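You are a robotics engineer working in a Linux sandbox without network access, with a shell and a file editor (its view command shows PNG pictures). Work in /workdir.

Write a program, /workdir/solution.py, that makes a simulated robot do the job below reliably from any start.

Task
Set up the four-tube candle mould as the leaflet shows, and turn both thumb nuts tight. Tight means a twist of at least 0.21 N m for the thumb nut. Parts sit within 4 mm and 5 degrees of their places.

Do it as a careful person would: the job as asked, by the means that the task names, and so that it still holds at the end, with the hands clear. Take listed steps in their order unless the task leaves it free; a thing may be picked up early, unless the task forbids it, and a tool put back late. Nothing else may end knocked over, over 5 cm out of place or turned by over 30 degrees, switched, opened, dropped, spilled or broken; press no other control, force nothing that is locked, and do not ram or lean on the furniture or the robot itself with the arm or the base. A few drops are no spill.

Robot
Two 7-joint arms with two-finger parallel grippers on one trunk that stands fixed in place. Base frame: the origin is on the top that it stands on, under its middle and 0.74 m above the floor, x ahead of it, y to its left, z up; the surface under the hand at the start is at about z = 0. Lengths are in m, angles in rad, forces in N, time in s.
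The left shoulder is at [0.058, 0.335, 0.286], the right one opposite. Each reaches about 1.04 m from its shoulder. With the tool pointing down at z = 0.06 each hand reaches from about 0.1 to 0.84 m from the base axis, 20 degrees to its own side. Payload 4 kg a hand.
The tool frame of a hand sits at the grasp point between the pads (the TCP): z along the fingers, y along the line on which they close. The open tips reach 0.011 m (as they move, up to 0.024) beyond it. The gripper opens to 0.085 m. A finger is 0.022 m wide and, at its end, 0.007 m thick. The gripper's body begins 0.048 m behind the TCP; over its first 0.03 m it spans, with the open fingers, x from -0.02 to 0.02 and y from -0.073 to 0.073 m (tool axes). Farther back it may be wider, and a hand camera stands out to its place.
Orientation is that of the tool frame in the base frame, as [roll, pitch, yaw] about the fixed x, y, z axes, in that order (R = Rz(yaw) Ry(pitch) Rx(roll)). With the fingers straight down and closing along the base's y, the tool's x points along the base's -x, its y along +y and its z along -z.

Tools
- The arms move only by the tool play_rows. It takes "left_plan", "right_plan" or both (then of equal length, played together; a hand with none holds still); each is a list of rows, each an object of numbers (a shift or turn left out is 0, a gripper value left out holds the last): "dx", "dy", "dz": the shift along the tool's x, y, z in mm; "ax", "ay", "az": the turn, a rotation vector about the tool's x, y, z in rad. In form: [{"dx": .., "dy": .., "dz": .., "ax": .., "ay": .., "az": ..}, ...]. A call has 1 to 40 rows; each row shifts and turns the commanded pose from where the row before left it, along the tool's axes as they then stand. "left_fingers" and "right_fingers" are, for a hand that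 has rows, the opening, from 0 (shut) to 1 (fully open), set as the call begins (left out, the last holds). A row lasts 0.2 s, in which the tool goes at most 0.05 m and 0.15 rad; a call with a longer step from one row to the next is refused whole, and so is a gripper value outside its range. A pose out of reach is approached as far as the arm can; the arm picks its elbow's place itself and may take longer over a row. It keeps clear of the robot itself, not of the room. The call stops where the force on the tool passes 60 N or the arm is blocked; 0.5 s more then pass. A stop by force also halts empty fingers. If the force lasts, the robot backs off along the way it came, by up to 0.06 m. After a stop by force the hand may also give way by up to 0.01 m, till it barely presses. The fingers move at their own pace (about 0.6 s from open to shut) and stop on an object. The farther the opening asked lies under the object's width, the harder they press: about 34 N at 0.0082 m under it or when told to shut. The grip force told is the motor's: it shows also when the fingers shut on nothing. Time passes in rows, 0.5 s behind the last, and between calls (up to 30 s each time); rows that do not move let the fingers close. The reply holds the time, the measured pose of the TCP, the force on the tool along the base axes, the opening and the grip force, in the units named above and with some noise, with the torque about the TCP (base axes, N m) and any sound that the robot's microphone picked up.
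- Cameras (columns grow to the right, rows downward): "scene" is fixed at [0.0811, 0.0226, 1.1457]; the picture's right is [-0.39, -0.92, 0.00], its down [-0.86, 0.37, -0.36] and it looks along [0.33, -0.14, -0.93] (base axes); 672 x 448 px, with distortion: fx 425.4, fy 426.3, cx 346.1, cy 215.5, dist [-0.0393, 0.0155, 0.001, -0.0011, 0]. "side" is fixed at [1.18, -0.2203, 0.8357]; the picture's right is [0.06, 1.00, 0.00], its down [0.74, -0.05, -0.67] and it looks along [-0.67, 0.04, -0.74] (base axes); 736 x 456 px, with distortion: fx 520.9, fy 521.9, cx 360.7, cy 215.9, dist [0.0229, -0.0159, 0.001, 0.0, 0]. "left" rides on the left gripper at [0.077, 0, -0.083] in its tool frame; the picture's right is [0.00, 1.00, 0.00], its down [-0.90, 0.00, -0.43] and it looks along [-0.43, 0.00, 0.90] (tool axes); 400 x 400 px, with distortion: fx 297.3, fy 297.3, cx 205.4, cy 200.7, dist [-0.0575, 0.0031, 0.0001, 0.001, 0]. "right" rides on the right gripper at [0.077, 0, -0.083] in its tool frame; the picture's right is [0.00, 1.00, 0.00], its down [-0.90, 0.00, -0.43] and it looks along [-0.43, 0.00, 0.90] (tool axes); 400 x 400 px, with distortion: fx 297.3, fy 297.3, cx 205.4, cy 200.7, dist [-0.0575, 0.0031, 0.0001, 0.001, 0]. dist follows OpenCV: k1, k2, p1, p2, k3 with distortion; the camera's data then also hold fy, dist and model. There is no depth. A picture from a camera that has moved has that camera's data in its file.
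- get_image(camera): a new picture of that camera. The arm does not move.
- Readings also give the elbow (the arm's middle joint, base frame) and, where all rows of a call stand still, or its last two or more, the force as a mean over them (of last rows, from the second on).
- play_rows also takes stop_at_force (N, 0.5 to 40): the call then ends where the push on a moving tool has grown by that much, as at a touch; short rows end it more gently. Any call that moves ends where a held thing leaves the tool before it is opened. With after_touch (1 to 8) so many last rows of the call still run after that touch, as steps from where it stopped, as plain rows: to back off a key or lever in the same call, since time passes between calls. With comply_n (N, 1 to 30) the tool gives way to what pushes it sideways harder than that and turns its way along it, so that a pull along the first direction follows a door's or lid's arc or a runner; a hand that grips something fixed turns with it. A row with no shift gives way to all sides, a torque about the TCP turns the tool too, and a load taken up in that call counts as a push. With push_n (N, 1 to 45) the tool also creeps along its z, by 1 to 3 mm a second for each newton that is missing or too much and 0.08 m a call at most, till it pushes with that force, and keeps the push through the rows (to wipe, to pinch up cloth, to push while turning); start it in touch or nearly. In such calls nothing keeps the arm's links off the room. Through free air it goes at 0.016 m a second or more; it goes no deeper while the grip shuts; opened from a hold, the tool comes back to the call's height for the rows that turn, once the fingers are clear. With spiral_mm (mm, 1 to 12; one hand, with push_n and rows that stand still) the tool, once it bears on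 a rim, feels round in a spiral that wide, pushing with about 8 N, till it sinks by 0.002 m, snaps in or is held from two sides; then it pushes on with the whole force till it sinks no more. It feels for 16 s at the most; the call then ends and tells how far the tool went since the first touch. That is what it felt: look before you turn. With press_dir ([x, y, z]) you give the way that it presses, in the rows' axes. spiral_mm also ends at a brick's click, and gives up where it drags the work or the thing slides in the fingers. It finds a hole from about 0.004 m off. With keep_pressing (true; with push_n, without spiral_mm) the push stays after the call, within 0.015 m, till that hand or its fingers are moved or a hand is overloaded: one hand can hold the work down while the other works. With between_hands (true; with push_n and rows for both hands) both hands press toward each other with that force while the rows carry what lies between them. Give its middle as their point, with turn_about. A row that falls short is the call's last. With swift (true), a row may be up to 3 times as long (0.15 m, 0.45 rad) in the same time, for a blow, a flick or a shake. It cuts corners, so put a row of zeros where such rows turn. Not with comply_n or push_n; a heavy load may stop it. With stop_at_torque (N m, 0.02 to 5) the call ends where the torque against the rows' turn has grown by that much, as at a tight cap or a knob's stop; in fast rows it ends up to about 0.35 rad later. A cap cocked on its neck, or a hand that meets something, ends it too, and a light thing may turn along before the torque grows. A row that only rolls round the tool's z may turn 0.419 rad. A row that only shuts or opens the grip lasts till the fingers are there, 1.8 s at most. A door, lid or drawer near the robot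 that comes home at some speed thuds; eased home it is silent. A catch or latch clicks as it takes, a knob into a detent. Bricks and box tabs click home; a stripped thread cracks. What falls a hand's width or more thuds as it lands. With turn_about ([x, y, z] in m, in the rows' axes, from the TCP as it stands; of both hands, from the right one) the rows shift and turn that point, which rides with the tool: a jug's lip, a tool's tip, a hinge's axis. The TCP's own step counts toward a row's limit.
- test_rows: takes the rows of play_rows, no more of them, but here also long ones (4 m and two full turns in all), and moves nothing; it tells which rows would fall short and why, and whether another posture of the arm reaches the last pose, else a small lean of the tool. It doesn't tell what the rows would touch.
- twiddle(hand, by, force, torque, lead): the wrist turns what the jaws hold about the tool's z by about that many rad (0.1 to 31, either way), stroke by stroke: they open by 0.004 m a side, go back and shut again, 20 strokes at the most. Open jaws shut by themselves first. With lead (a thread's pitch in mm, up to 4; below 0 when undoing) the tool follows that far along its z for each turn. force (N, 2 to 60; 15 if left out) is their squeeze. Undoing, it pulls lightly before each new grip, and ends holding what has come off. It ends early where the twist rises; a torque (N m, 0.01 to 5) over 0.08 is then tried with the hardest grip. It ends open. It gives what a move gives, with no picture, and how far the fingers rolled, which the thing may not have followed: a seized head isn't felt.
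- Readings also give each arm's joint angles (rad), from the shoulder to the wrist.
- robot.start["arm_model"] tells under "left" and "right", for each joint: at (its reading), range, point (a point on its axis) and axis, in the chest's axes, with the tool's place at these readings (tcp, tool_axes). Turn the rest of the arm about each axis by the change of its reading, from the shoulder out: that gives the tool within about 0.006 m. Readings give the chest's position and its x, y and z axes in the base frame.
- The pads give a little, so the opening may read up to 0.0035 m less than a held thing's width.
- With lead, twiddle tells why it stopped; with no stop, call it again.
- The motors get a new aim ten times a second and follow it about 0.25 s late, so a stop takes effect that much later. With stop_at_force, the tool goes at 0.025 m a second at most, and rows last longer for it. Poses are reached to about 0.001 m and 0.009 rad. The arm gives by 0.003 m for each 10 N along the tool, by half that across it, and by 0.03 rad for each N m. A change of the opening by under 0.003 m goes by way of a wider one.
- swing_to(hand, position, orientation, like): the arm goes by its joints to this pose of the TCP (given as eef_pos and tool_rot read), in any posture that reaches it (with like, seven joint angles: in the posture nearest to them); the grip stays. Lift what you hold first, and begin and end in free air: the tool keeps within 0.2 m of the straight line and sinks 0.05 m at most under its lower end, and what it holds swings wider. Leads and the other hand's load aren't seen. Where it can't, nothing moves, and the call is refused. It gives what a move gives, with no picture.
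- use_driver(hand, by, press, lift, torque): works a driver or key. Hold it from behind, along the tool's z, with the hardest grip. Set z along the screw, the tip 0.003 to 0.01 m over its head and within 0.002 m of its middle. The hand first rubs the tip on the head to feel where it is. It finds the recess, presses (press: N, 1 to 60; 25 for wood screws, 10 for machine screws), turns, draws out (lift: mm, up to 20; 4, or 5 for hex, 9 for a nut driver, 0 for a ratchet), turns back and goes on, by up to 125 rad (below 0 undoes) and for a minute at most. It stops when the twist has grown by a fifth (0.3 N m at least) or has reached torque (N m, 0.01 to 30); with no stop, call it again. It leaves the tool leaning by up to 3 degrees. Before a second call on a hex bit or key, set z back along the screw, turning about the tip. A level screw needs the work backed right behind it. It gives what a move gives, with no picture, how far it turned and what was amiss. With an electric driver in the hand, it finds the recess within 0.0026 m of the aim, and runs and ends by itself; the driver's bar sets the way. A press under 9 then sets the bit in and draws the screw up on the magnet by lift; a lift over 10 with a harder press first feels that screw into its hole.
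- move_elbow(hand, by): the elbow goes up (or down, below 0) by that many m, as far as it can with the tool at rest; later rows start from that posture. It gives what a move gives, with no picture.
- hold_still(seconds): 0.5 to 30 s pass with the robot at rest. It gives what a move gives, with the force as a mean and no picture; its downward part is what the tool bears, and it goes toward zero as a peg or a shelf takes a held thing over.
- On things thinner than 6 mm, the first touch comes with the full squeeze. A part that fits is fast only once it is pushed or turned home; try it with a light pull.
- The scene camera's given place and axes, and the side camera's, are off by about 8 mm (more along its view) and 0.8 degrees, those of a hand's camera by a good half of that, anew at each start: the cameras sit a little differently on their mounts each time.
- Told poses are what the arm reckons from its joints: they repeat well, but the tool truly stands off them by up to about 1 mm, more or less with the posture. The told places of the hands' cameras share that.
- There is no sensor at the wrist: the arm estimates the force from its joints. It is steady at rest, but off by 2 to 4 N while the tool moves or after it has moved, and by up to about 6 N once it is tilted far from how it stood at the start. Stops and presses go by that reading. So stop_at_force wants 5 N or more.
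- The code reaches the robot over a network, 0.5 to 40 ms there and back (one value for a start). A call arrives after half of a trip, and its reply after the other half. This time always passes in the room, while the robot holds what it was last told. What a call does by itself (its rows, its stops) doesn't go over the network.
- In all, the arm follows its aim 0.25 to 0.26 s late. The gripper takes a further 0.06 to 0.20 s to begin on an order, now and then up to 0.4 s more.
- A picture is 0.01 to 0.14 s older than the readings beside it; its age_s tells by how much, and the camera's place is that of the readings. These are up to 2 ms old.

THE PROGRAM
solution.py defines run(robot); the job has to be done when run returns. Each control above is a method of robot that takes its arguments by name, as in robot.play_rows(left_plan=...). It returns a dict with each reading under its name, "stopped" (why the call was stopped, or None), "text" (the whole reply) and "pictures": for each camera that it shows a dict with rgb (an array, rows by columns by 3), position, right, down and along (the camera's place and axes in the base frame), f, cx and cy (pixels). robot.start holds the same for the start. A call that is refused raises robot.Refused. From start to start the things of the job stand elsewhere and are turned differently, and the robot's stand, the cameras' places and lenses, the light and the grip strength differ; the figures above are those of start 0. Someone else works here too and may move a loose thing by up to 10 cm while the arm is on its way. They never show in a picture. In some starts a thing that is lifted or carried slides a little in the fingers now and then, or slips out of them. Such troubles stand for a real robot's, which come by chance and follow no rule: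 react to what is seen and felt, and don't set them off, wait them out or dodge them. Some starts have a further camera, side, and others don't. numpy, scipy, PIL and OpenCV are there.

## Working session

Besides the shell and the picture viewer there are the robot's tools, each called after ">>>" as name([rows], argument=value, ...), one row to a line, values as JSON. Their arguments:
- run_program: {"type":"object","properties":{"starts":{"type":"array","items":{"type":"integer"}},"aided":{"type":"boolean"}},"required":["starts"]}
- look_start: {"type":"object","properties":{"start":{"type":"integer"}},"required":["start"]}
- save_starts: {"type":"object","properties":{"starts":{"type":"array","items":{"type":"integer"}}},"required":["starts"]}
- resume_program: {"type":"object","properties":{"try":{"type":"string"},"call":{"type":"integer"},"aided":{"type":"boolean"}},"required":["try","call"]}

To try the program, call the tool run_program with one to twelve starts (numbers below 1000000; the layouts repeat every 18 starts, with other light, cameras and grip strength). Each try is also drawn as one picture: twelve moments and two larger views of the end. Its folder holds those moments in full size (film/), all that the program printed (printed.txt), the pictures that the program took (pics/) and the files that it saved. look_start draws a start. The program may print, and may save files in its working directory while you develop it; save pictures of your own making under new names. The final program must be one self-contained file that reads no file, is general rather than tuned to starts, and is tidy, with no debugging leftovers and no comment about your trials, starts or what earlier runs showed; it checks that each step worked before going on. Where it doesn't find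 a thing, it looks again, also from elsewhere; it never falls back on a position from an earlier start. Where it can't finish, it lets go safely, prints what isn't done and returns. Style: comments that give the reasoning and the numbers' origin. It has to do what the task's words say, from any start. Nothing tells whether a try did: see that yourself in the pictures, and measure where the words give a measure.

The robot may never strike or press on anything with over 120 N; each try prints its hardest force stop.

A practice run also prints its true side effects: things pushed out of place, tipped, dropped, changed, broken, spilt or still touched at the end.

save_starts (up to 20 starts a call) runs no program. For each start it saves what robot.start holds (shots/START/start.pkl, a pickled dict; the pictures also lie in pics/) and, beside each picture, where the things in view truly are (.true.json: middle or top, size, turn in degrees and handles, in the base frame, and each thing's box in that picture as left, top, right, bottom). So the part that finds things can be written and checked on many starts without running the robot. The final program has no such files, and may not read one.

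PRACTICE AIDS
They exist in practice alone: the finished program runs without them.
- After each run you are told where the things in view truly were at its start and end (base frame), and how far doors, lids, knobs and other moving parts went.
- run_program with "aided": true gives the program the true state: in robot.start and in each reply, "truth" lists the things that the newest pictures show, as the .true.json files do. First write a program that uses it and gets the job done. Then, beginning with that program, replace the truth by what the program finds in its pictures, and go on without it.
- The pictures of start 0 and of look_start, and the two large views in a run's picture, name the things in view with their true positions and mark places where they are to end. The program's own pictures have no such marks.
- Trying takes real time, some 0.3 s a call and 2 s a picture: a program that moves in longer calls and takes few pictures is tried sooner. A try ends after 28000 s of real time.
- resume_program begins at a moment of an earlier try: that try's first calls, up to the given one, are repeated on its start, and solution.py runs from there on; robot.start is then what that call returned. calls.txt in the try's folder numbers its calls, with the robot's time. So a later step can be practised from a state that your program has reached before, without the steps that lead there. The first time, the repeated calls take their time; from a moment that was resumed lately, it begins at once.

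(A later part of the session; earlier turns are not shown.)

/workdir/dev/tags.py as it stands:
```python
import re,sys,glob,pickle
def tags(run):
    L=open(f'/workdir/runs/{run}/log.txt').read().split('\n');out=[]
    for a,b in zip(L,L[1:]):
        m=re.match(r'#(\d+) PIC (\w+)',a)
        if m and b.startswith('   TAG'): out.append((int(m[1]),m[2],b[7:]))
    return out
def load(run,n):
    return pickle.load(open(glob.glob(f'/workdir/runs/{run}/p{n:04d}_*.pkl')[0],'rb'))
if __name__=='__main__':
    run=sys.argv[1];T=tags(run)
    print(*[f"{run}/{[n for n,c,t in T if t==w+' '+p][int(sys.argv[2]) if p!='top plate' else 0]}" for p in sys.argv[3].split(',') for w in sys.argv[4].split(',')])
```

```bash
cd /workdir/dev && cat src/20_things.py
```

```text
HOLES = (-0.057, -0.019, 0.019, 0.057)
STUDS = (-0.118, 0.118)
BASE_TOP = 0.019
STUD_TOP = 0.164
BOARD = 0.009
CLEAR = 0.195


class Thing:
    name, solids, length, round = "", [], 0.0, False

    def __init__(self, pose):
        self.pose = pose
        self.seat = None

    def bodies(self):
        return [self.pose(solid) for solid in self.solids]

    def lowest(self):
        return min(body[:, 2].min() for body in self.bodies())

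    def highest(self):
        return max(body[:, 2].max() for body in self.bodies())

    def middle(self):
        return self.pose(UP * self.length / 2)

    def refit(self, views, others, sideways, heights=(0.0, 0.0), tilt=0.0):
        solids = [body for other in others if other is not self for body in other.bodies()]
        step = 1.8 * norm(self.middle() - views[0].camera.pos) / views[0].lens[0, 0]
        shifts = box((-sideways, sideways), (-sideways, sideways), np.divide(heights, 2.5), step) * [1, 1, 2.5]
        pose = self.pose.shifted(shifts[support(views, self.edges, self.pose, solids, shifts).argmax()])
        yaw = 0.0 if self.round and pose.tilt < 0.3 else 0.05
        slack = [0.003, 0.003, (heights[1] - heights[0]) / 4, tilt, tilt, yaw]
        reaches = (5, 4, 3, 2, 1.5) if tilt or yaw else (1.5, 1.5, 1.0)
        pose = fit(views, self.edges, pose, slack, reaches, solids, self.length / 2)
        self.score = support(views, self.edges, pose, solids)[0]
        if self.score > 0.45:
            self.pose = pose
        return self.score > 0.45


def slabs(view, colour, z, length, width):
    return [pose for long, wide, area, pose in view.patches(colour, z)
            if abs(long - length) < 0.04 and abs(wide - width) < 0.03 and area > 0.5 * length * width]


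class Base(Thing):
    name = "mould base"
    solids = [box((-0.14, 0.14), (-0.04, 0.04), (0, BASE_TOP), 0.01)] + [drum(0.004, BASE_TOP, STUD_TOP, x) for x in STUDS]

    def edges(self, view, pose):
        return [(view.outline(pose, self.solids[0]), "greener")] + [
            (circle(0.0053, BASE_TOP, x, 16), "darker") for x in HOLES]


class Part(Thing):
    round, reversible = True, False
    leans = (0.2, 0.3, 0.4, 0.5)
    under = -0.002
    sway = 0.0
    high = 0.006
    feels = True

    def sits(self, seat):
        offset = self.pose.pos - seat.pos
        return norm(offset[:2]) < 0.0035 and -0.007 < offset[2] < self.high and self.pose.tilt < 0.07

    def grips(self):
        upright, floor = self.pose.tilt < 0.5, self.lowest() - self.under
        poses = [self.pose]
        if self.reversible and not upright:
            poses.append(self.pose @ Pose(UP * self.length, turn([np.pi, 0, 0])))
        for pose in poses:
            if upright:
                ways = [(pose.rot @ attitude(spin, lean), self.grip, 5 * abs(lean - self.leans[0]))
                        for lean in self.leans for spin in self.spins()]
            else:
                ways = [(turn(pose.axis * roll) @ attitude(heading(pose.axis * sense), lean), height,
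                         6 * abs(roll) + 30 * abs(height - self.waists[0]))
                        for sense in (1, -1) for lean in (-0.25, 0.0, 0.45, 0.85)
                        for roll in (0.0, -0.3, 0.3) for height in self.waists]
            for rot, height, dislike in ways:
                tool = Pose(pose(UP * height) - rot[:, 2] * PAD, rot)
                tips = min(tool(body)[:, 2].min() for gap in (self.width, self.opening) for body in fingers(gap))
                yield tool.shifted(UP * max(0.0, floor - tips)), pose, dislike

    def spins(self):
        count = 16 if self.round else 2
        return np.arange(count) * 2 * np.pi / count


class Pin(Part):
    name, length, width, opening = "wick pin", 0.144, 0.0032, 0.02
    seats = [Pose([x, 0, 0.009]) for x in HOLES]
    grip, waists, entry = 0.113, (0.07, 0.085, 0.05), 0.029
    plug = np.vstack([drum(0.0141, 0.010, 0.014), circle(0.0095, 0.026)])
    solids = [plug, drum(0.0016, 0.026, 0.144), drum(0.004, 0, 0.01)]

    def edges(self, view, pose):
        rod = [(view.outline(pose, self.solids[1]), "any")] if pose.tilt > 0.15 else []
        return [(view.outline(pose, self.plug), "any")] + rod

    @staticmethod
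    def ridges(views, plug, axes):
        contrasts = []
        for view in views:
            pixels = view.project(plug + axes[:, None] * np.linspace(0.03, 0.12, 15)[:, None])
            across = unit(pixels[:, -1:] - pixels[:, :1])[..., ::-1] * [-2.5, 2.5]
            left, right = [view.sample("any", pixels) - view.sample("any", pixels + side) for side in (across, -across)]
            contrast = np.sqrt(np.clip((left * right).sum(2), 0, 0.3 ** 2))
            contrasts.append((contrast * view.shows(pixels)).mean(1))
        return np.sqrt(np.prod(contrasts, 0))

    @classmethod
    def guesses(cls, survey):
        height = np.linspace(1, -0.35, 8000)
        azimuth = np.arange(len(height)) * np.pi * (3 - np.sqrt(5))
        axes = np.column_stack([*(np.sqrt(1 - height ** 2) * [np.cos(azimuth), np.sin(azimuth)]), height])
        for spot in survey.spots(survey.ring(survey.plans("brass", 0.024).mean(0), 0, 0.013), 0.22):
            plug = survey.middle_of("brass", at(spot, 0.024), 0.02)
            contrast = cls.ridges(survey.views, plug, axes)
            axis = axes[contrast.argmax()]
            if axis[2] > 0.99 or contrast.max() < max(0.1, 1.5 * contrast[height > 0.998].max()):
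                axis = UP
            yield Pose(plug - axis * 0.016, onto(UP, axis))


class Tube(Part):
    name, length, width, opening = "tube", 0.12, 0.027, 0.044
    seats = [Pose([x, 0, 0.023]) for x in HOLES]
    grip, waists, entry = 0.091, (0.095, 0.11, 0.07), 0.045
    solids = [drum(0.0135, 0, 0.12)]
    reversible, sway = True, 0.02

    def edges(self, view, pose):
        wall = view.outline(pose, self.solids[0])
        if unit(view.camera.pos - pose(UP * 0.12)) @ pose.axis < 0.55 or pose.tilt > 0.8:
            return [(wall, "any")]
        return [(circle(0.012, 0.12), "darker")]

    @classmethod
    def guesses(cls, survey):
        mouths = [survey.ring(plan, 0.012, 0.0145) - survey.ring(plan, 0.005, 0.0105)
                  for plan in survey.plans("lighter", 0.12 + BOARD / 2)]
        yield from (Pose(at(spot, BOARD / 2)) for spot in survey.spots(np.min(mouths, 0), 0.5))
        yield from survey.bars("grey", 0.0135, 0.12)


class Spacer(Part):
    name, length, width, opening = "spacer sleeve", 0.117, 0.019, 0.038
    seats = [Pose([x, 0, BASE_TOP]) for x in STUDS]
    grip, waists, entry = 0.091, (0.092, 0.107, 0.07), STUD_TOP + 0.008
    solids = [drum(0.0095, 0, 0.117)]
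    leans = (0.2, 0.0, 0.35, -0.2, 0.5)
    reversible, sway = True, 0.02

    def edges(self, view, pose):
        return [(view.outline(pose, self.solids[0]), "darker")]

    @classmethod
    def guesses(cls, survey):
        column = np.min([survey.plans("black", z) for z in (0.025, 0.065, 0.11)], (0, 1))
        yield from (Pose(at(spot, BOARD / 2)) for spot in survey.spots(survey.ring(column, 0, 0.008), 0.5))
        yield from survey.bars("black", 0.0095, 0.117)


class Plate(Part):
    name, length, width, opening = "top plate", 0.018, 0.052, 0.072
    seats = [Pose([0, 0, 0.136])]
    grip, waists, entry = 0.0, (), STUD_TOP + 0.01
    solids = [box((-0.135, 0.135), (-0.026, 0.026), (0, 0.006), 0.01),
              box((-0.08, 0.08), (-0.026, 0.026), (0.006, 0.018), 0.012)]
    leans = (0.0, 0.15, -0.15, 0.3, -0.3)
    round, under, high, feels = False, 0.004, 0.0025, False

    def edges(self, view, pose):
        eye = pose.inverse()(view.camera.pos)
        edges = []
        for x in HOLES:
            rim = circle(0.0148, 0, x)
            rim[:, 2] = 0.006 * (((eye - rim) * (rim - [x, 0, 0]))[:, :2].sum(1) > 0)
            edges.append((rim, "unred"))
        slab = view.outline(pose, self.solids[0])
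        slab = np.roll(slab, -abs(slab[:, 0]).argmin(), 0)
        ends = [slab[slab[:, 0] * side > 0.095] for side in (1, -1)]
        return edges + [(end, "redder") for end in ends if len(end) > 2]

    @classmethod
    def guesses(cls, survey):
        for view in survey.views:
            yield from (pose.shifted(-UP * 0.006) for pose in slabs(view, "red", 0.025, 0.27, 0.052))


class Nut(Part):
    name, length, width, opening = "thumb nut", 0.015, 0.03, 0.046
    seats = [Pose([x, 0, 0.1495]) for x in STUDS]
    grip, waists, entry = 0.0075, (0.0075,), STUD_TOP + 0.008
    solids = [drum(0.0145, 0, 0.015)]
    leans = (0.0, -0.2, 0.2, -0.35, 0.35, -0.5, 0.5, -0.65)

    def edges(self, view, pose):
        return [(view.outline(pose, self.solids[0]), "any"), (circle(0.0044, 0.015), "darker")]

    @classmethod
    def guesses(cls, survey):
        for spot in survey.spots(survey.ring(survey.plans("brass", 0.016).mean(0), 0.006, 0.014), 0.22):
            yield Pose(at(spot, BOARD / 2))


class Peg(Thing):
    solids = [drum(0.012, 0, 0.014)]
```

```bash
cd /workdir/dev && cat src/30_arm.py
```

```text
FULL_GAP = 0.085
PAD = 0.015


def hand_boxes(gap):
    tip, y = np.interp(gap, [0, 0.025, 0.051, FULL_GAP], [0.024, 0.0234, 0.0202, 0.011]), gap / 2
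    return np.array([[(-0.011, 0.011), (y, y + 0.008), (tip - 0.06, tip)],
                     [(-0.011, 0.011), (y, y + 0.015), (tip - 0.06, tip - 0.017)],
                     [(-0.02, 0.018), (y, y + 0.045), (-0.075, tip - 0.047)],
                     [(-0.025, 0.025), (0, 0.073), (-0.08, -0.046)],
                     [(0.02, 0.105), (0, 0.035), (-0.13, -0.066)],
                     [(-0.052, 0.052), (0, 0.06), (-0.36, -0.078)]])


def halves(boxes, step=1.0):
    return [box(*sides, step) * [1, mirror, 1] for sides in boxes for mirror in (1, -1)]


def fingers(gap):
    return halves(hand_boxes(gap)[:3])


PAD_EDGES = [(np.linspace(*ends, 8) * [1, side, 1])[::side] for side in (1, -1) for ends in (
    ((0.011, 0.0443, -0.013), (0.011, 0.0443, 0.009)),
    ((0.008, 0.04275, 0.0113), (-0.008, 0.04275, 0.0113)),
    ((-0.011, 0.04275, 0.009), (-0.011, 0.04275, -0.013)))]
HAND_BULK = np.vstack(halves(hand_boxes(FULL_GAP)[3:] + [-0.015, 0.015], 0.04))


def clearance(tool, gap, cloud):
    local = tool.inverse()(cloud)
    local[:, 1] = abs(local[:, 1])
    local = local[(abs(local[:, 0] - 0.025) < 0.09) & (local[:, 1] < 0.1) & (local[:, 2] < 0.035)][:, None]
    boxes = hand_boxes(gap)
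    outside = np.maximum(np.maximum(boxes[..., 0] - local, local - boxes[..., 1]), 0)
    return np.linalg.norm(outside, axis=2).min(initial=0.01)


class Arm:
    NEAR, FAR = 0.255, 0.712

    def __init__(self, robot, name):
        self.robot, self.name = robot, name
        model = robot.start["arm_model"][name]
        chest = Pose(robot.start["chest position"], np.array(robot.start["chest axes"]).T)
        self.zero, self.limits = np.array(model["at"]), np.array(model["range"])
        self.points, self.axes = chest(model["point"]), np.array(model["axis"]) @ chest.rot.T
        self.home = chest @ Pose(model["tcp"], np.array(model["tool_axes"]).T)
        stretched, points, axes = self.forward(np.zeros(7))
        self.stretched, self.sense = stretched.rot, np.sign(axes.sum(1))
        self.shoulder = at(points[0], points[1][2])
        self.upper, self.fore = norm(points[3] - points[1]), norm(points[5] - points[3])
        self.hand = norm(stretched.pos - points[5])
        self.swivel = 0.5 if name == "right" else 0.0
        self.mount = np.zeros(6)
        self.part, self.hold = None, None
        self.read(robot.start)
        self.aim = self.tool
        self.lens = self.tool.inverse() @ View(robot.start["pictures"][name]).told

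    def forward(self, q):
        moved, points, axes = Pose(np.zeros(3)), [], []
        for axis, point, angle in zip(self.axes, self.points, q - self.zero):
            points.append(moved(point))
            axes.append(moved.rot @ axis)
            step = turn(axis * angle)
            moved = moved @ Pose(point - step @ point, step)
        return moved @ self.home, np.array(points), np.array(axes)

    def wrist(self, tool):
        return tool.pos - self.hand * tool.axis - self.shoulder

    def reaches(self, tool):
        return self.NEAR <= norm(self.wrist(tool)) <= self.FAR

    def within_reach(self, tool):
        wrist = self.wrist(tool)
        radius = norm(wrist[:2])
        least, most = [np.sqrt(max(span ** 2 - wrist[2] ** 2, 0.01)) for span in (self.NEAR, self.FAR)]
        return tool.shifted(unit(at(wrist, 0)) * (np.clip(radius, least, most) - radius))

    def inverse(self, tool):
        wrist = self.wrist(tool)
        span = norm(wrist)
        cos = (span ** 2 - self.upper ** 2 - self.fore ** 2) / (2 * self.upper * self.fore)
        if abs(cos) > 0.97:
            return None
        bend = np.arccos(cos)
        lift = np.arccos(wrist[2] / span) - np.arcsin(self.fore * np.sin(bend) / span)
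        q = np.array([heading(wrist), lift, -self.swivel, bend, 0, 0, 0]) * self.sense
        free = [0, 1, 3]
        for _ in range(5):
            straight, points, axes = self.forward(q)
            miss = self.shoulder + wrist - points[5]
            if norm(miss) < 0.001:
                break
            jacobian = np.cross(axes[free], points[5] - points[free]).T
            q[free] += np.clip(np.linalg.lstsq(jacobian, miss, rcond=1e-3)[0], -0.4, 0.4)
        else:
            return None
        rest = self.stretched @ straight.rot.T @ tool.rot @ self.stretched.T
        a, b = np.arctan2(rest[1, 2], rest[0, 2]), np.arccos(np.clip(rest[2, 2], -1, 1))
        c = np.arctan2(rest[2, 1], -rest[2, 0])
        if abs(a) > 2.0:
            a, b, c = wrap(a + np.pi), -b, wrap(c + np.pi)
        q[4:] = np.array([a, b, c]) * self.sense[4:]
        return q if ((q > self.limits[:, 0] + 0.04) & (q < self.limits[:, 1] - 0.04)).all() else None

    def strain(self, tool):
        q = self.inverse(tool) if self.reaches(tool) else None
        if q is None:
            return np.inf
        cost = 0.2 * q[6] ** 2 + 0.2 * q[4] ** 2
        if self.name == "right":
            cost += 20 * max(0.0, -0.2 - q[0]) + 20 * max(0.0, 0.15 - q[1])
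        return cost

    def vantage(self, target, distance, twist=0.0, side=0.0, out=0.0):
        bearing = heading(target - self.shoulder)
        options = []
        for slant in np.linspace(-0.7, 0.7, 15):
            tip = turn(about_z(bearing) @ [side, -slant, 0])
            rot = tip @ attitude(bearing + twist, 0.35)
            tool = Pose(target + tip[:, 2] * distance - rot @ self.lens.pos, rot)
            tool = tool.shifted(tip[:, 2] * max(0.0, CLEAR + 0.035 - tool.pos[2]) / tip[2, 2])
            cramped = 20 * max(0.0, 0.25 - norm(self.wrist(tool)[:2]))
            options.append((self.strain(tool) + cramped + 5 * (slant - out) ** 2, tool))
        return min(options, key=lambda option: option[0])

    def read(self, reply):
        rot = Rotation.from_euler("xyz", reply[self.name + "_tool_rot"]).as_matrix()
        self.tool = Pose(reply[self.name + "_eef_pos"], rot)
        self.q = np.array(reply[self.name + "_joint angles"])
        self.gap = reply[self.name + "_finger_gap"]

    def command(self, control, aim, **arguments):
        try:
            reply = getattr(self.robot, control)(**arguments)
        except self.robot.Refused as refusal:
            raise Trouble(f"the {self.name} arm refused a move ({refusal})") from refusal
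        self.read(reply)
        self.aim = self.tool if reply["stopped"] or aim is None else aim
        if self.part:
            self.part.pose = self.tool @ self.hold
            if self.gap < max(0.0015, self.part.width - 0.0045) or self.gap > self.part.width + 0.004:
                name, self.part = self.part.name, None
                raise Trouble(f"the {name} is not between the fingers")
        return reply

    def follow(self, path, step=0.03, still=0, gap=None, **options):
        rows, aim = [], self.aim
        for target in path:
            shift, spin = target.pos - aim.pos, turn_of(aim.rot.T @ target.rot)
            count = int(np.ceil(max(norm(shift) / step, norm(spin) / 0.12, 1)))
            for i in range(count):
                local = shift @ aim.rot @ turn(spin * i / count) * 1000
                rows.append(dict(zip(("dx", "dy", "dz", "ax", "ay", "az"), (np.append(local, spin) / count).tolist())))
            aim = target
        options[self.name + "_plan"] = rows + [{"dz": 0.0}] * still
        if gap is not None:
            options[self.name + "_fingers"] = float(np.clip(gap / FULL_GAP, 0, 1))
        return self.command("play_rows", None if "push_n" in options else aim, **options)["stopped"]

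    def move(self, path, **options):
        stopped = self.follow(path, **options)
        if stopped:
            raise Trouble(f"the {self.name} arm was stopped ({stopped})")

    def feel(self, tool, force=9):
        return self.follow([tool], step=0.005, stop_at_force=force)

    def set_gap(self, gap):
        self.follow([], still=3, gap=gap)

    def plumb(self, tool, **options):
        count = int(abs(tool.pos[2] - self.aim.pos[2]) / 0.027) + 2
        self.move([self.within_reach(tool.at_height(z))
                   for z in np.linspace(self.aim.pos[2], tool.pos[2], count)], **options)

    def above(self, tool):
        bodies = halves(hand_boxes(0.0))
        if self.part:
            bodies += [self.hold(solid) for solid in self.part.solids]
        lowest = min(tool(body)[:, 2].min() for body in bodies)
        return tool.shifted(UP * max(0.0, CLEAR - lowest, 0.36 - tool(-UP * self.hand)[2]))

    def rise(self):
        top = self.above(self.aim)
        if top.pos[2] > self.aim.pos[2] + 0.003:
            self.plumb(top)

    def swing(self, tool, like=None):
        like = self.inverse(tool) if like is None else like
        if like is None:
            raise Trouble(f"a pose is out of the {self.name} arm's reach")
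        stopped = self.command("swing_to", tool, hand=self.name, position=tool.pos.tolist(), like=like.tolist(),
                               orientation=Rotation.from_matrix(tool.rot).as_euler("xyz").tolist())["stopped"]
        if stopped:
            raise Trouble(f"the {self.name} arm was stopped ({stopped})")

    def travel(self, tool):
        self.rise()
        self.swing(self.within_reach(self.above(tool)))

    def park(self):
        bearing, radius = (-0.22, 0.53) if self.name == "right" else (0.7, 0.34)
        rest = Pose(at(self.shoulder, 0.36) + about_z(bearing)[:, 0] * radius, attitude(bearing))
        if norm(rest.pos - self.tool.pos) < 0.01:
            return
        if self.q[1] * self.sense[1] < 0 and abs(self.q[2]) > 1.0:
            spin = self.q[0] * self.sense[0]
            between = np.array([spin, 0, wrap(bearing - spin), 1.55, 0, 1.59, self.q[6] * self.sense[6]]) * self.sense
            self.swing(self.forward(between)[0], between)
        self.travel(rest)

    def look(self):
        view = View(self.robot.get_image(camera=self.name)["pictures"][self.name])
        view.tool, view.told = self.tool, self.tool @ self.lens
        view.remount(self.mount)
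        view.covered = view.shadow([self.tool(body) for body in fingers(self.gap)])
        return view

    def take(self, part):
        self.set_gap(0.0)
        self.part, self.hold = part, self.tool.inverse() @ part.pose
        self.follow([], still=1)

    def release(self):
        self.part = None
        self.set_gap(self.gap + 0.014)
```

```bash
cd /workdir/dev && cat src/40_job.py; cat build devlog.py devlog2.py
```

```text
STEPS = (Pin, Tube, Spacer, Plate, Nut)
AHEAD = (0.47, 0.0)
PITCH = 0.00125
NUT_DOWN = 0.142


class Job:
    def __init__(self, robot):
        self.robot = robot
        self.arms = [Arm(robot, "left"), Arm(robot, "right")]
        self.space = Space()
        self.base = None
        self.parts, self.pegs = [], []
        self.leads = []
        self.tight = set()

    def things(self):
        return [self.base] + self.parts + self.pegs

    def vacant(self, kind):
        return [seat for seat in kind.seats if all(part.seat is not seat for part in self.parts)]

    def use(self, arm):
        if arm is not self.arm:
            self.arm.park()
            self.arm = arm
        return arm

    def overview(self):
        for arm in self.arms[::-1]:
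            arm.park()
        cameras = [name for name in ("scene", "side") if name in self.robot.start["pictures"]]
        views = [View(self.robot.get_image(camera=name)["pictures"][name]) for name in cameras]
        for view in views:
            self.space.carve(view)
        return views

    def in_range(self, place):
        return place[0] > 0.05 and apart(place, AHEAD) < 0.55

    def table_places(self):
        cells = self.space.cells[::12, ::12, 0][self.space.free[::12, ::12, 0]]
        return sorted(filter(self.in_range, cells), key=lambda cell: apart(cell, AHEAD))

    def view_from(self, arm, tool):
        self.use(arm).travel(tool)
        if arm.gap < 0.08:
            arm.set_gap(FULL_GAP)
        view = arm.look()
        self.space.carve(view)
        return view

    def views_of(self, place):
        options = {arm: [arm.vantage(at(place, 0.02), 0.44, side=side) for side in (-0.22, 0.22)] for arm in self.arms}
        costs = {arm: sum(cost for cost, _ in options[arm]) + (arm is not self.arm) for arm in self.arms}
        arm = min(costs, key=costs.get)
        return [self.view_from(arm, tool) for _, tool in options[arm]] if costs[arm] < 10 else []

    def spot_base(self):
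        for place in [None] + self.table_places():
            for view in self.overview() if place is None else self.views_of(place):
                for pose in slabs(view, "green", 0.015, 0.28, 0.08):
                    if self.in_range(pose.pos):
                        return pose.at_height(0)
        raise Trouble("the mould base is nowhere to be seen")

    def calibrate(self, arm):
        for _ in range(3):
            arm.mount, views = np.zeros(6), []
            for distance, twist, side, out, aside in ((0.45, 0, 0, 0, 0), (0.37, 1.4, 0.2, 0, 0.07),
                                                      (0.36, 0, -0.2, -0.35, -0.09), (0.37, -1.4, 0, 0, 0),
                                                      (0.35, 0, 0, 0.2, 0.09)):
                across = about_z(heading(self.base.pose.pos - arm.shoulder) + twist)[:, 1]
                target = self.base.pose(UP * BASE_TOP) + across * aside
                views.append(self.view_from(arm, arm.vantage(target, distance, twist, side, out)[1]))
                if len(views) == 1:
                    self.base.pose = (slabs(views[0], "green", 0.017, 0.28, 0.08) or [self.spot_base()])[0].at_height(0)
            studs = self.base.bodies()[1:]
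            pose = fit(views, self.base.edges, self.base.pose, [0.01, 0.01, 0.0005, 0, 0, 0.05] + [0.005] * 3 + [0.01] * 3,
                       (18, 14, 10, 7, 5, 3, 2, 1.5), studs, mount=arm.mount)
            if support(views, self.base.edges, pose, studs)[0] > 0.7:
                self.base.pose = pose.at_height(0)
                return
        raise Trouble(f"the {arm.name} hand's pictures of the base do not agree")

    def track_base(self, views):
        found = self.base.refit(views, self.parts, 0.003)
        if not found:
            guesses = [pose.at_height(0) for view in views for pose in slabs(view, "green", 0.017, 0.28, 0.08)]
            guesses = [Pose(pose.pos, about_z(wrap(pose.yaw - self.base.pose.yaw, np.pi)) @ self.base.pose.rot)
                       for pose in guesses]
            found = self.base.refit(views, [], 0.01, guesses=guesses)
        for part in self.parts:
            if part.seat:
                part.pose = self.base.pose @ part.seat
        return found

    def survey(self, place):
        views = self.views_of(place)
        if not views:
            return None
        if apart(place, self.base.pose.pos) < 0.2:
            self.track_base(views)
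        survey = Survey(views, place)
        self.parts = [part for part in self.parts if part.seat or apart(part.middle(), place) > Survey.HALF
                      or not all(view.shows(view.project(part.middle())) for view in views)]
        due = next((kind for kind in STEPS if self.vacant(kind)), None)
        for kind in (Tube, Spacer, Plate, Nut, Pin):
            if not self.vacant(kind):
                continue
            guesses = list(kind.guesses(survey))
            if kind is due:
                guesses = [self.base.pose @ seat for seat in self.vacant(kind)] + guesses
            for guess in guesses:
                self.admit(kind(guess), views)
        return survey

    def admit(self, part, views):
        others = [other for other in self.parts if apart(other.middle(), part.middle()) > 0.02]
        if not (all(view.shows(view.project(part.middle())) for view in views)
                and part.refit(views, others, 0.006, (-0.009, 0.009), 0.1 * (part.pose.tilt > 0.1))
                and -0.006 < part.lowest() < (STUD_TOP + 0.01 if self.on_base(part) else 0.035)):
            return
        for other in self.parts:
            same = type(other) is type(part) or not other.seat
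            if same and min(norm(other.middle() - part.middle()), norm(other.pose.pos - part.pose.pos)) < 0.017:
                return
        self.parts.append(part)
        part.seat = next((seat for seat in self.vacant(type(part)) if part.sits(self.base.pose @ seat)), None)

    def on_base(self, part):
        x, y, _ = abs(self.base.pose.inverse()(part.middle()))
        return x < 0.15 and y < 0.05

    def hints(self, views):
        places, around = [], circle(0.03, 0.02, n=8)
        for colour, least, most in (("blue", 0.15, 0.36), ("red", 0.035, 0.32), ("brass", 0.015, 0.07)):
            spots = [pose.pos for view in views for length, width, area, pose in view.patches(colour, 0.015)
                     if least < width and length < most and area > 0.4 * length * width]
            for spot in sorted(filter(self.in_range, spots), key=lambda spot: apart(spot, self.arm.shoulder)):
                if self.space.doubt(spot + around) < 0.4 and all(apart(spot, place) > 0.17 for place in places):
                    places.append(spot)
        return places

    def search(self):
        while self.leads:
            yield self.leads.pop(0)
        yield from self.hints(self.overview())
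        yield self.base.pose.pos
        yield from self.table_places()

    def find(self, kind):
        places = self.search()
        while True:
            loose = [part for part in self.parts if isinstance(part, kind) and not part.seat]
            if loose:
                return min(loose, key=lambda part: (not self.on_base(part), part.pose.tilt > 0.5,
                                                    apart(part.pose.pos, self.base.pose.pos)))
            place = next(places, None)
            if place is None:
                return None
            self.survey(place)

    def effort(self, arm, tool, gap, cloud, pull):
        if not (arm.reaches(tool) and arm.reaches(tool.shifted(UP * 0.035))):
            return np.inf
        bulk = tool(HAND_BULK)
        room = clearance(tool, gap, cloud) if bulk[:, 2].min() > -0.005 else 0.0
        if room < 0.001:
            return np.inf
        return arm.strain(tool) + (max(0.0, 0.007 - room) / 0.002) ** 2 + 200 * self.space.doubt(bulk) + 30 * pull

    def plan(self, part, goals, threading=False):
        bodies = [body for thing in self.things() if thing is not part for body in thing.bodies()]
        cloud = np.vstack(bodies)[::2]
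        around = np.vstack([cloud] + part.bodies())
        picks = []
        for tool, pose, dislike in part.grips():
            top = tool.shifted(UP * (CLEAR - part.pose.pos[2]))
            for arm in self.arms:
                cost = self.effort(arm, tool, part.opening, around, apart(arm.within_reach(top).pos, top.pos))
                picks.append((cost + dislike + 0.5 * (arm is not self.arm), arm, tool, pose))
        least, best, tried = 40, None, set()
        for cost, arm, tool, pose in sorted(picks, key=lambda pick: pick[0]):
            grip = pose.inverse() @ tool
            key = (arm, *np.round([grip.rot[2, 0] * 20, grip.rot[2, 2] * 20, grip.pos[2] * 100]))
            if cost >= least or key in tried:
                continue
            tried.add(key)
            for goal in (goal @ Pose(np.zeros(3), about_z(spin)) for goal in goals for spin in part.spins()):
                put = goal @ grip
                if threading and not arm.reaches(put.shifted(UP * (CLEAR + 0.005 - goal.pos[2]))):
                    continue
                total = cost + self.effort(arm, put, part.width + 0.014, cloud, 0.0)
                if total < least:
                    least, best = total, (arm, pose, grip, goal)
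        return best

    def fetch(self, arm, part, grip):
        self.use(arm).travel(part.pose @ grip)
        arm.set_gap(part.opening)
        for last in (False, True):
            if not part.refit([arm.look()], [other for other in self.parts if not other.seat], 0.005, 0.001):
                raise Trouble(f"the {part.name} is not where it was seen")
            tool = part.pose @ grip
            tips = min(tool(body)[:, 2].min() for body in fingers(part.opening))
            arm.plumb(tool.shifted(UP * (part.highest() + 0.012 - tips)))
        if arm.feel(tool):
            if arm.tool.pos[2] > tool.pos[2] + 0.008:
                raise Trouble(f"the fingers met something over the {part.name}")
            arm.move([arm.aim.shifted(UP * 0.002)])
        if part.pose.tilt < 0.1 and part.length > 0.1 and 0.005 < part.lowest() < 0.015 and not self.on_base(part):
            self.pegs.append(Peg(Pose(at(part.pose.pos, BOARD))))
        arm.take(part)
        arm.plumb(arm.aim.shifted(UP * 0.025), step=0.008)
        arm.rise()

    def check_hold(self, view):
        arm, part = self.arm, self.arm.part
        guesses = [part.pose.shifted(-UP * slide) for slide in np.arange(0, 0.031, 0.005)]
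        seen = part.refit([view], [], 0.004, 0.004, part.sway, guesses)
        arm.hold = arm.tool.inverse() @ part.pose
        return seen

    def insert(self, arm, part, seat):
        def over(height):
            return (self.base.pose @ seat).at_height(height) @ arm.hold.inverse()

        def proud():
            return part.pose.pos[2] - seat.pos[2]

        self.check_hold(arm.look())
        arm.travel(over(CLEAR))
        for _ in range(3):
            for height in (part.entry, seat.pos[2] - 0.006):
                view = arm.look()
                if not self.check_hold(view):
                    raise Trouble(f"the {part.name} is not seen in the hand")
                if not isinstance(part, Plate) and not self.track_base([view]):
                    raise Trouble("the base is not where it was seen")
                arm.move([over(part.pose.pos[2])])
                if arm.feel(over(height)):
                    break
            if proud() > part.high and part.feels:
                arm.follow([], still=2, push_n=8, spiral_mm=4, press_dir=(-UP @ arm.aim.rot).tolist())
                arm.feel(arm.aim.shifted(-UP * (proud() + 0.006)))
            if proud() < max(part.high, 0.009):
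                return
            arm.rise()
        raise Trouble(f"the {part.name} does not go into its place")

    def install(self, part, seat, plan):
        arm, part.pose, grip, goal = plan
        turned = self.base.pose.inverse() @ goal
        self.fetch(arm, part, grip)
        self.insert(arm, part, turned)
        arm.release()
        arm.plumb(arm.above(arm.aim).shifted(UP * 0.01), step=0.015)
        view = arm.look()
        self.track_base([view])
        part.pose = self.base.pose @ seat
        others = [other for other in self.parts if type(other) is type(part)]
        if not (part.refit([view], others, 0.003, 0.01) and part.sits(self.base.pose @ seat)):
            raise Trouble(f"the {part.name} does not sit in its place")
        part.seat = seat

    def set_down(self, goal):
        arm, part = self.arm, self.arm.part
        arm.travel(goal @ arm.hold.inverse())
        self.check_hold(arm.look())
        tool = goal @ arm.hold.inverse()
        arm.plumb(tool.shifted(UP * 0.06))
        arm.feel(tool.shifted(-UP * 0.012), 7)
        arm.release()
        arm.plumb(arm.above(arm.aim), step=0.015)
        self.parts.remove(part)
        self.survey(goal.pos)

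    def restage(self, part):
        raise Trouble(f"the {part.name} cannot be taken as it lies")

    def recover(self):
        arm = self.arm
        place = arm.tool.pos
        if arm.part:
            raise Trouble("still holding")
        arm.set_gap(max(arm.gap, 0.02) + 0.01)
        self.survey(place)

    def fit_all(self, kind):
        for _ in range(len(kind.seats) + 6):
            if not self.vacant(kind):
                return
            part = self.find(kind)
            if not self.vacant(kind):
                return
            if part is None:
                raise Trouble(f"no {kind.name} is to be seen")
            try:
                seat = min(self.vacant(kind), key=lambda seat: apart(self.base.pose(seat.pos), part.pose.pos)
                           * (1 if self.on_base(part) else -1))
                plan = part.pose.tilt < 0.5 and self.plan(part, [self.base.pose @ seat], threading=True)
                if plan:
                    self.install(part, seat, plan)
                else:
                    self.restage(part)
            except Trouble as trouble:
                print(f"Looking again: {trouble}.")
                self.recover()
        if self.vacant(kind):
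            raise Trouble(f"too many attempts at a {kind.name}")

    def tighten(self, nut):
        pass

    def work(self):
        self.base = Base(self.spot_base())
        views = self.overview()
        for arm in self.arms:
            self.calibrate(arm)
        self.leads = self.hints(views)
        for kind in STEPS:
            self.fit_all(kind)
        self.arm.park()


def run(robot):
    job = Job(robot)
    try:
        job.work()
    except Trouble as trouble:
        print(f"Stopped: {trouble}.")
#!/bin/bash
# build [extra files]: development build with logging
cd /workdir/dev; cat src/*.py devlog2.py "$@" devlog.py > ../solution.py; python3 -c "import ast;ast.parse(open('/workdir/solution.py').read())"

import pickle as _pk, time as _tm
np.set_printoptions(precision=4,suppress=True,linewidth=220)
_TR=[]
_LOG=open('log.txt','w')
def LOG(*a):
    print(*a,file=_LOG,flush=True)
class _Spy:
    def __init__(s,r):
        s._r=r;s.start=dict(r.start);s.start.setdefault('arm_model',_MODEL);s.Refused=r.Refused;s._n=0;s._last=r.start
    def __getattr__(s,name):
        def call(**kw):
            s._n+=1
            try: r=getattr(s._r,name)(**kw)
            except s.Refused as e:
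                LOG(f'#{s._n}',name,'REFUSED',e);raise
            _TR.append((s._n,name,{k:v for k,v in r.items() if k not in('pictures',)}))
            if name=='get_image':
                c=kw['camera']
                _pk.dump(dict(pic={k:v for k,v in r['pictures'][c].items()},last={k:v for k,v in s._last.items() if k not in('pictures','text')},truth=r.get('truth')),open(f'p{s._n:04d}_{c}.pkl','wb'))
                LOG(f'#{s._n} PIC {c}')
            elif name=='test_rows': LOG(f'#{s._n} test',r['text'])
            else:
                s._last=r
                h=kw.get('hand') or ('left' if 'left_plan' in kw else 'right')
                o={k:(round(v,3) if isinstance(v,float) else v) for k,v in kw.items() if k not in('hand','left_plan','right_plan','position','orientation','like','press_dir','turn_about')}
                if h+'_plan' in kw: o['n']=len(kw[h+'_plan'])
                ex=[l for l in r['text'].split('\n') if not l.startswith(('left_','right_','chest','clock','left joints','right joints','stops so','force stops so'))]
                LOG(f"#{s._n} [{r['clock']:.0f}] {name[:5]} {h[0]}",o,'p',np.round(np.array(r[h+'_eef_pos'])*1e3,1),'r',np.array(r[h+'_tool_rot']),'F',np.array(r[h+'_ft_force']),'M',np.array(r[h+'_moment']),'g',round(r[h+'_finger_gap']*1e3,1),r[h+'_grasp_force'],*(['q',np.round(r[h+'_joint angles'],2)] if name in('swing_to','twiddle') else []),*ex)
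            return r
        return call
_run=run
def run(robot):
    try: _run(_Spy(robot))
    finally: _pk.dump(_TR,open('calls.pkl','wb'))
_MODEL={'left': {'at': [-0.12392, 0.33528, -0.75573, 1.55456, 0.2337, 1.34495, 2.48325], 'range': [[-3.05433, 3.05433], [-2.19911, 2.19911], [-3.05433, 3.05433], [0.03491, 2.53073], [-3.05433, 3.05433], [-2.04204, 2.04204], [-3.05433, 3.05433]], 'point': [[0.06, 0.33, -0.1283], [0.0593, 0.3353, 0.0], [0.1272, 0.3502, 0.1987], [0.1924, 0.3537, 0.3988], [0.3497, 0.2245, 0.3535], [0.4314, 0.1614, 0.3298], [0.4313, 0.1613, 0.1624]], 'axis': [[0.0, 0.0, -1.0], [-0.1236, 0.9923, 0.0], [0.3265, 0.0407, 0.9443], [0.5528, 0.8022, -0.2256], [0.7719, -0.5949, -0.2241], [0.6104, 0.7921, 0.0], [-0.0002, 0.0001, -1.0]], 'slides': [False, False, False, False, False, False, False], 'tcp': [0.4313, 0.1613, 0.0203], 'tool_axes': [[-1.0, -0.0017, 0.0002], [-0.0017, 1.0, 0.0001], [-0.0002, 0.0001, -1.0]]}, 'right': {'at': [-0.5798, 0.39567, 0.35901, 1.26484, -0.13544, 1.50465, -2.21866], 'range': [[-3.05433, 3.05433], [-2.19911, 2.19911], [-3.05433, 3.05433], [0.03491, 2.53073], [-3.05433, 3.05433], [-2.04204, 2.04204], [-3.05433, 3.05433]], 'point': [[0.06, -0.33, -0.1283], [0.0571, -0.3345, 0.0], [0.1214, -0.3843, 0.1942], [0.1942, -0.4248, 0.3874], [0.3249, -0.5867, 0.3728], [0.3888, -0.6708, 0.3658], [0.3889, -0.6708, 0.1983]], 'axis': [[0.0, 0.0, 1.0], [0.5479, 0.8366, 0.0], [-0.3225, 0.2112, -0.9227], [0.7842, 0.6056, -0.1354], [-0.6027, 0.7952, 0.0662], [0.7969, 0.6041, -0.0007], [0.0007, 0.0003, 1.0]], 'slides': [False, False, False, False, False, False, False], 'tcp': [0.3888, -0.6708, 0.0563], 'tool_axes': [[-1.0, -0.0008, 0.0007], [-0.0008, 1.0, -0.0003], [-0.0007, -0.0003, -1.0]]}}

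# ---- development wrappers (never part of the final file) ----
_NAMES={'tube':'mould tube'}
_TRUTH=[None]
def _near(thing):
    T=[t for t in (_TR[-1][2].get('truth') or []) if t['name']==_NAMES.get(thing.name,thing.name)] if _TR else []
    if not T: return ''
    m=thing.middle() if thing.name!='mould base' else thing.pose(UP*.082)
    t=min(T,key=lambda t:norm(np.array(t['centre'])-m))
    s='err %s ttilt %.1f'%(np.round((m-t['centre'])*1e3,1),t['tilt'])
    if not thing.round: s+=' dyaw %.2f'%np.degrees(wrap(thing.pose.yaw-np.radians(t['yaw']),np.pi))
    return s
_refit=Thing.refit
def _refit2(self,views,*a,**k):
    import sys as _s
    p=self.pose;r=_refit(self,views,*a,**k)
    LOG('   FIT',_s._getframe(1).f_code.co_name,self.name,'q %.2f'%self.score,'at',np.round(self.pose.pos*1e3,1),'d',np.round((self.pose.pos-p.pos)*1e3,1),'tilt %.1f'%np.degrees(self.pose.tilt),_near(self))
    return r
Thing.refit=_refit2
def _wrap(cls,name,after=None):
    f=getattr(cls,name)
    def g(self,*a,**k):
        LOG('>>',name,*[getattr(x,'name','') if not isinstance(x,np.ndarray) else np.round(x,3) for x in a]);t=_tm.process_time()
        try: r=f(self,*a,**k)
        except Trouble as e: LOG('!! TROUBLE',name,e);raise
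        if after: LOG('<<',name,'cpu %.1f'%(_tm.process_time()-t),after(self,r,*a))
        return r
    setattr(cls,name,g)
def _state(job):
    return dict(mounts=[a.mount for a in job.arms],base=(job.base.pose.pos,job.base.pose.rot),arm=job.arms.index(job.arm),free=np.packbits(job.space.free),
        parts=[(type(p).__name__,p.pose.pos,p.pose.rot,p.seats.index(p.seat) if p.seat else None) for p in job.parts],pegs=[p.pose.pos for p in job.pegs])
def _save(job):
    _pk.dump(_state(job),open('s%04d.pkl'%job.robot._n,'wb'));return ''
_wrap(Job,'calibrate',lambda s,r,a:(np.round(a.mount*1e3,1),_near(s.base),_save(s)))
_wrap(Job,'survey',lambda s,r,*a:_save(s)+''.join('\n      %s %s tilt %.0f q %.2f %s'%(p.name,np.round(p.pose.pos*1e3),np.degrees(p.pose.tilt),getattr(p,'score',0),_near(p)) for p in s.parts if not p.seat))
_wrap(Job,'plan',lambda s,r,*a:r and (r[0].name,'pick tilt %.2f yaw %.2f put tilt %.2f yaw %.2f'%(np.pi-(r[1]@r[2]).tilt,(r[1]@r[2]).yaw,np.pi-(r[3]@r[2]).tilt,(r[3]@r[2]).yaw)))
_wrap(Job,'install',lambda s,r,*a:_save(s))
_wrap(Job,'hints',lambda s,r,*a:np.round(r,2).tolist())
for _n in('fetch','insert','set_down','restage','recover','tighten'): _wrap(Job,_n)
```

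```bash
cd /workdir/dev && cat lib.py t19.py rep.py fl lg pg.py; ls ../runs | tr '\n' ' '
```

```text
import glob as _g,pickle,json,sys,os
_d=os.path.dirname(os.path.abspath(__file__))
for _f in sorted(_g.glob(_d+'/src/*.py')): exec(compile(open(_f).read(),_f,'exec'))
from tags import tags,load
import glob
np.set_printoptions(precision=2,suppress=True,linewidth=200)
def tool_of(d,h): return Pose(d['last'][h+'_eef_pos'],Rotation.from_euler('xyz',d['last'][h+'_tool_rot']).as_matrix())
def show(v,loops=(),sc=2,crop=None,mask=None):
    im=np.clip(v.rgb-6,0,255).astype(np.uint8)[...,::-1].copy();o=np.zeros(2)
    if mask is not None: im[cv2.morphologyEx(mask,cv2.MORPH_GRADIENT,np.ones((2,2),np.uint8))>0]=(255,0,255)
    if crop is not None:
        c,r=crop;o=np.round(c)-r;im=cv2.getRectSubPix(im,(2*r+1,2*r+1),tuple(map(float,np.round(c))))
    im=cv2.resize(im,None,fx=sc,fy=sc,interpolation=cv2.INTER_CUBIC)
    for P,col in zip(loops,[(0,255,255),(255,0,0),(0,0,255),(0,255,0)]*20):
        for u in v.project(P)-o:
            if abs(u).max()<3000: cv2.circle(im,tuple(np.round((u+.5)*sc-.5).astype(int).tolist()),1,col,-1)
    return im
def sheet(ims,cols,f='a.png'):
    h=max(i.shape[0] for i in ims);w=max(i.shape[1] for i in ims)
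    G=np.zeros((h*((len(ims)+cols-1)//cols),w*cols,3),np.uint8)
    for k,i in enumerate(ims): G[k//cols*h:k//cols*h+i.shape[0],k%cols*w:k%cols*w+i.shape[1]]=i if i.ndim==3 else i[...,None]
    cv2.imwrite(_d+'/'+f,G)
CAM=Pose([.077,0,-.083],Rotation.from_matrix(np.array([[0,1,0],[-.903,0,-.429],[-.429,0,.903]]).T).as_matrix())
class FakeRobot:
    Refused=ValueError
    def __init__(s): s.start=pickle.load(open('/workdir/shots/0/start.pkl','rb'))
def pics(run,h=None): return sorted((int(os.path.basename(f)[1:5]),f.split('_')[-1][:-4]) for f in glob.glob(f'/workdir/runs/{run}/p*_{h or "*"}.pkl'))
def state(run,n):
    F=sorted(glob.glob(f'/workdir/runs/{run}/s????.pkl'));F=[f for k,f in enumerate(F) if int(f[-8:-4])<=n or k<2]
    return pickle.load(open(F[-1],'rb')) if F else None
def hview(run,n,cal=True):
    h=dict(pics(run))[n];d=load(run,n)
    v=View(d['pic']);v.tool=tool_of(d,h);v.truth=d['truth'];v.gap=d['last'][h+'_finger_gap'];v.n=n;v.h=h
    v.told=v.tool@CAM;v.remount(mount_of(run,h) if cal else np.zeros(6))
    v.covered=v.shadow([v.tool(b) for b in fingers(v.gap)]);return v
_MC={}
def mount_of(run,h):
    if (run,h) not in _MC:
        V=[hview(run,n,False) for n,_ in pics(run,h)[:5]]
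        b=Base(slabs(V[0],'green',.017,.28,.08)[0].at_height(0));m=np.zeros(6);S=b.bodies()[1:]
        p=fit(V,b.edges,b.pose,[0.01, 0.01, 0.0005, 0, 0, 0.05] + [0.005] * 3 + [0.01] * 3,(18, 14, 10, 7, 5, 3, 2, 1.5),S,mount=m)
        _MC[run,h]=m;_MC[run,h,'q']=(support(V,b.edges,p,S),np.median([np.median(abs(v.match(v.tool,e,'darker',4,None)(v.tool))) for v in V for e in PAD_EDGES]))
    return _MC[run,h]
def tpose(t): return Pose(at(t['centre'],t['foot_top_z'][0]),about_z(np.radians(t['yaw'])))
def job_at(run,n):
    j=Job(FakeRobot());s=state(run,n)
    for a,m in zip(j.arms,s['mounts']): a.mount=m
    j.base=Base(Pose(*s['base']));j.arm=j.arms[s['arm']];j.space.free=np.unpackbits(s['free'])[:j.space.free.size].reshape(j.space.SHAPE)>0
    for k,p,r,i in s['parts']:
        q=globals()[k](Pose(p,r));q.seat=None if i is None else q.seats[i];j.parts.append(q)
    j.pegs=[Peg(Pose(p)) for p in s['pegs']];return j
KIND={'wick pin':Pin,'mould tube':Tube,'spacer sleeve':Spacer,'top plate':Plate,'thumb nut':Nut,'mould base':Base}
def surveys(run):
    import re
    out=[];cur=None
    for l in open(f'/workdir/runs/{run}/log.txt'):
        if l.startswith('>> survey'): cur=(np.array(re.findall(r'-?\d+\.\d*',l)[:3],float),[])
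        elif l.startswith('<< survey'):
            if len(cur[1])>=2: out.append(cur)
            cur=None
        elif cur and 'PIC' in l: cur[1].append(int(l.split()[0][1:]))
    return out
def truths(v): return [KIND[t['name']](tpose(t)) for t in v.truth if t['name'] in KIND and t['tilt']<5]
def overlay(v,things,sc=2,crop=None,st=2):
    L=[np.vstack([t.pose(e[0])[::st] for e in t.edges(v,t.pose)]) for t in things]
    return show(v,[np.vstack(L)] if L else [],sc,crop)
# replay the surveys of runs
from lib import *
def replay(run,p,N,verbose=False):
    j=job_at(run,N[0]);j.parts=[q for q in j.parts if q.seat];V=[hview(run,n) for n in N[-2:]];j.views_of=lambda p:V;log=[]
    ad=j.admit
    def admit(part,views):
        part.score=-1;ad(part,views);log.append(part)
    j.admit=admit;j.survey(p);return j,V,log
if __name__=='__main__':
  G={}
  for run in sorted(os.path.basename(r) for a in sys.argv[1:] for r in glob.glob('../runs/'+a+'*')):
    last=None
    for p,N in surveys(run):
        j,V,log=replay(run,p,N);T=[t for t in V[1].truth if t['name'] in KIND and t['name']!='mould base'];hit=set()
        for q in log+[q for q in j.parts if q not in log]:
            c=[(norm(q.middle()-t['centre']),k) for k,t in enumerate(T) if KIND[t['name']] is type(q)];d,k=min(c,default=(1,0))
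            dt=abs(np.degrees(q.pose.tilt)-T[k]['tilt']) if c else 99;dt=min(dt,abs(180-np.degrees(q.pose.tilt)-T[k]['tilt'])) if c else 99
            ok=d<.009 and dt<10
            if q in j.parts:
                if ok:
                    hit.add(k)
                    if q in log: G.setdefault((q.name,q.pose.tilt>.1),[]).append([q.score,*(q.middle()-T[k]['centre'])*1e3,dt])
                else: print(run,N,'FALSE',q.name,q.middle()*1e3,'tilt %.0f q %.2f d %.0f'%(np.degrees(q.pose.tilt),q.score,d*1e3))
            elif not ok and q.score>.38 and not any(apart(o.pose.pos,q.pose.pos)<.012 and o.score>q.score for o in j.parts if hasattr(o,'score')): G.setdefault(('near miss '+q.name,q.pose.tilt>.1),[]).append([q.score,0,0,0,0])
        for k,t in enumerate(T):
            if k not in hit and apart(t['centre'],p)<.2 and all(v.shows(v.project(t['centre'])) for v in V):
                print(run,N,'MISSED',t['name'],t['centre'],t['tilt'],[(q.name[:5],round(float(q.score),2),round(np.degrees(q.pose.tilt))) for q in log if min(apart(q.middle(),t['centre']),apart(q.pose.pos,t['centre']))<.03])
  for k,g in sorted(G.items()): g=np.array(g);print(k[0],'lying' if k[1] else '',len(g),'q',np.percentile(g[:,0],[0,10,50,100]),g[:,1:].mean(0),g[:,1:].std(0))
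def rep(f,*pairs):
    f='/workdir/dev/'+f;s=open(f).read()
    for a,b in zip(pairs[::2],pairs[1::2]):
        assert s.count(a)==1,(s.count(a),a);s=s.replace(a,b)
    open(f,'w').write(s)
def repdef(f,name,new,after=''):
    import re
    f='/workdir/dev/'+f;s=open(f).read();o=s.index(after)
    m=re.compile(r'^( *)def '+name+r'\(',re.M).search(s,o);n=len(m[1])
    e=re.compile(r'\n\n+(?= {0,%d}\S)|\n\Z'%n).search(s,m.end())
    open(f,'w').write(s[:m.start()]+new.strip('\n')+s[e.start():])
#!/bin/bash
grep -v '^#' /workdir/runs/$1/log.txt | sed 's/  */ /g; s/\[ /[/g' | cut -c1-${2:-150}
#!/bin/bash
grep -v PIC /workdir/runs/$1/log.txt | sed -e 's/stopped in row \([0-9]*\) (.* hand): /STOP\1 /; s/the force on the tool changed by as much as was asked/touch/; s/; the commanded pose.*//; s/play_ //; s/right_fingers/f/; s/left_fingers/f/; s/ M \[[^]]*\]//;s/  */ /g' | tr -d "'" | cut -c1-${2:-260}
import sys,cv2,numpy as np,glob,pickle
# usage: pg.py run cols scale callnumbers...   (n or n:x0,y0,x1,y1)
run,cols,sc=sys.argv[1],int(sys.argv[2]),float(sys.argv[3])
ims=[]
for a in sys.argv[4:]:
    r=run
    if '/' in a: r,a=a.split('/')
    n,*c=a.split(':');f=glob.glob(f'/workdir/runs/{r}/p{int(n):04d}_*.pkl')[0]
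    im=pickle.load(open(f,'rb'))['pic']['rgb'][...,::-1];s=sc
    if c: x0,y0,x1,y1=map(int,c[0].split(','));im=im[y0:y1,x0:x1];s=sc*400/max(im.shape[:2])
    im=cv2.resize(im,None,fx=s,fy=s,interpolation=cv2.INTER_CUBIC if s>1 else cv2.INTER_AREA)
    cv2.putText(im,n,(4,16),0,0.55,(0,255,255),1); ims.append(im)
h=max(i.shape[0] for i in ims);w=max(i.shape[1] for i in ims)
G=np.zeros((h*((len(ims)+cols-1)//cols),w*cols,3),np.uint8)
for k,i in enumerate(ims): G[k//cols*h:k//cols*h+i.shape[0],k%cols*w:k%cols*w+i.shape[1]]=i
cv2.imwrite('/workdir/dev/a.png',G)
002_start6 003_start6 004_start1 004_start4 004_start6 004_start9 005_start6 006_start6 007_start6 008_start6 009_start6 010_start6 011_start0 011_start1 011_start10 011_start14 011_start16 011_start3 011_start7 011_start8 012_start100 012_start101 012_start102 012_start103 012_start104 012_start105 012_start106 012_start107 012_start110 012_start112 012_start113 012_start115 014_start0 014_start10 014_start103 014_start122 015_start0 015_start10 015_start122 
```

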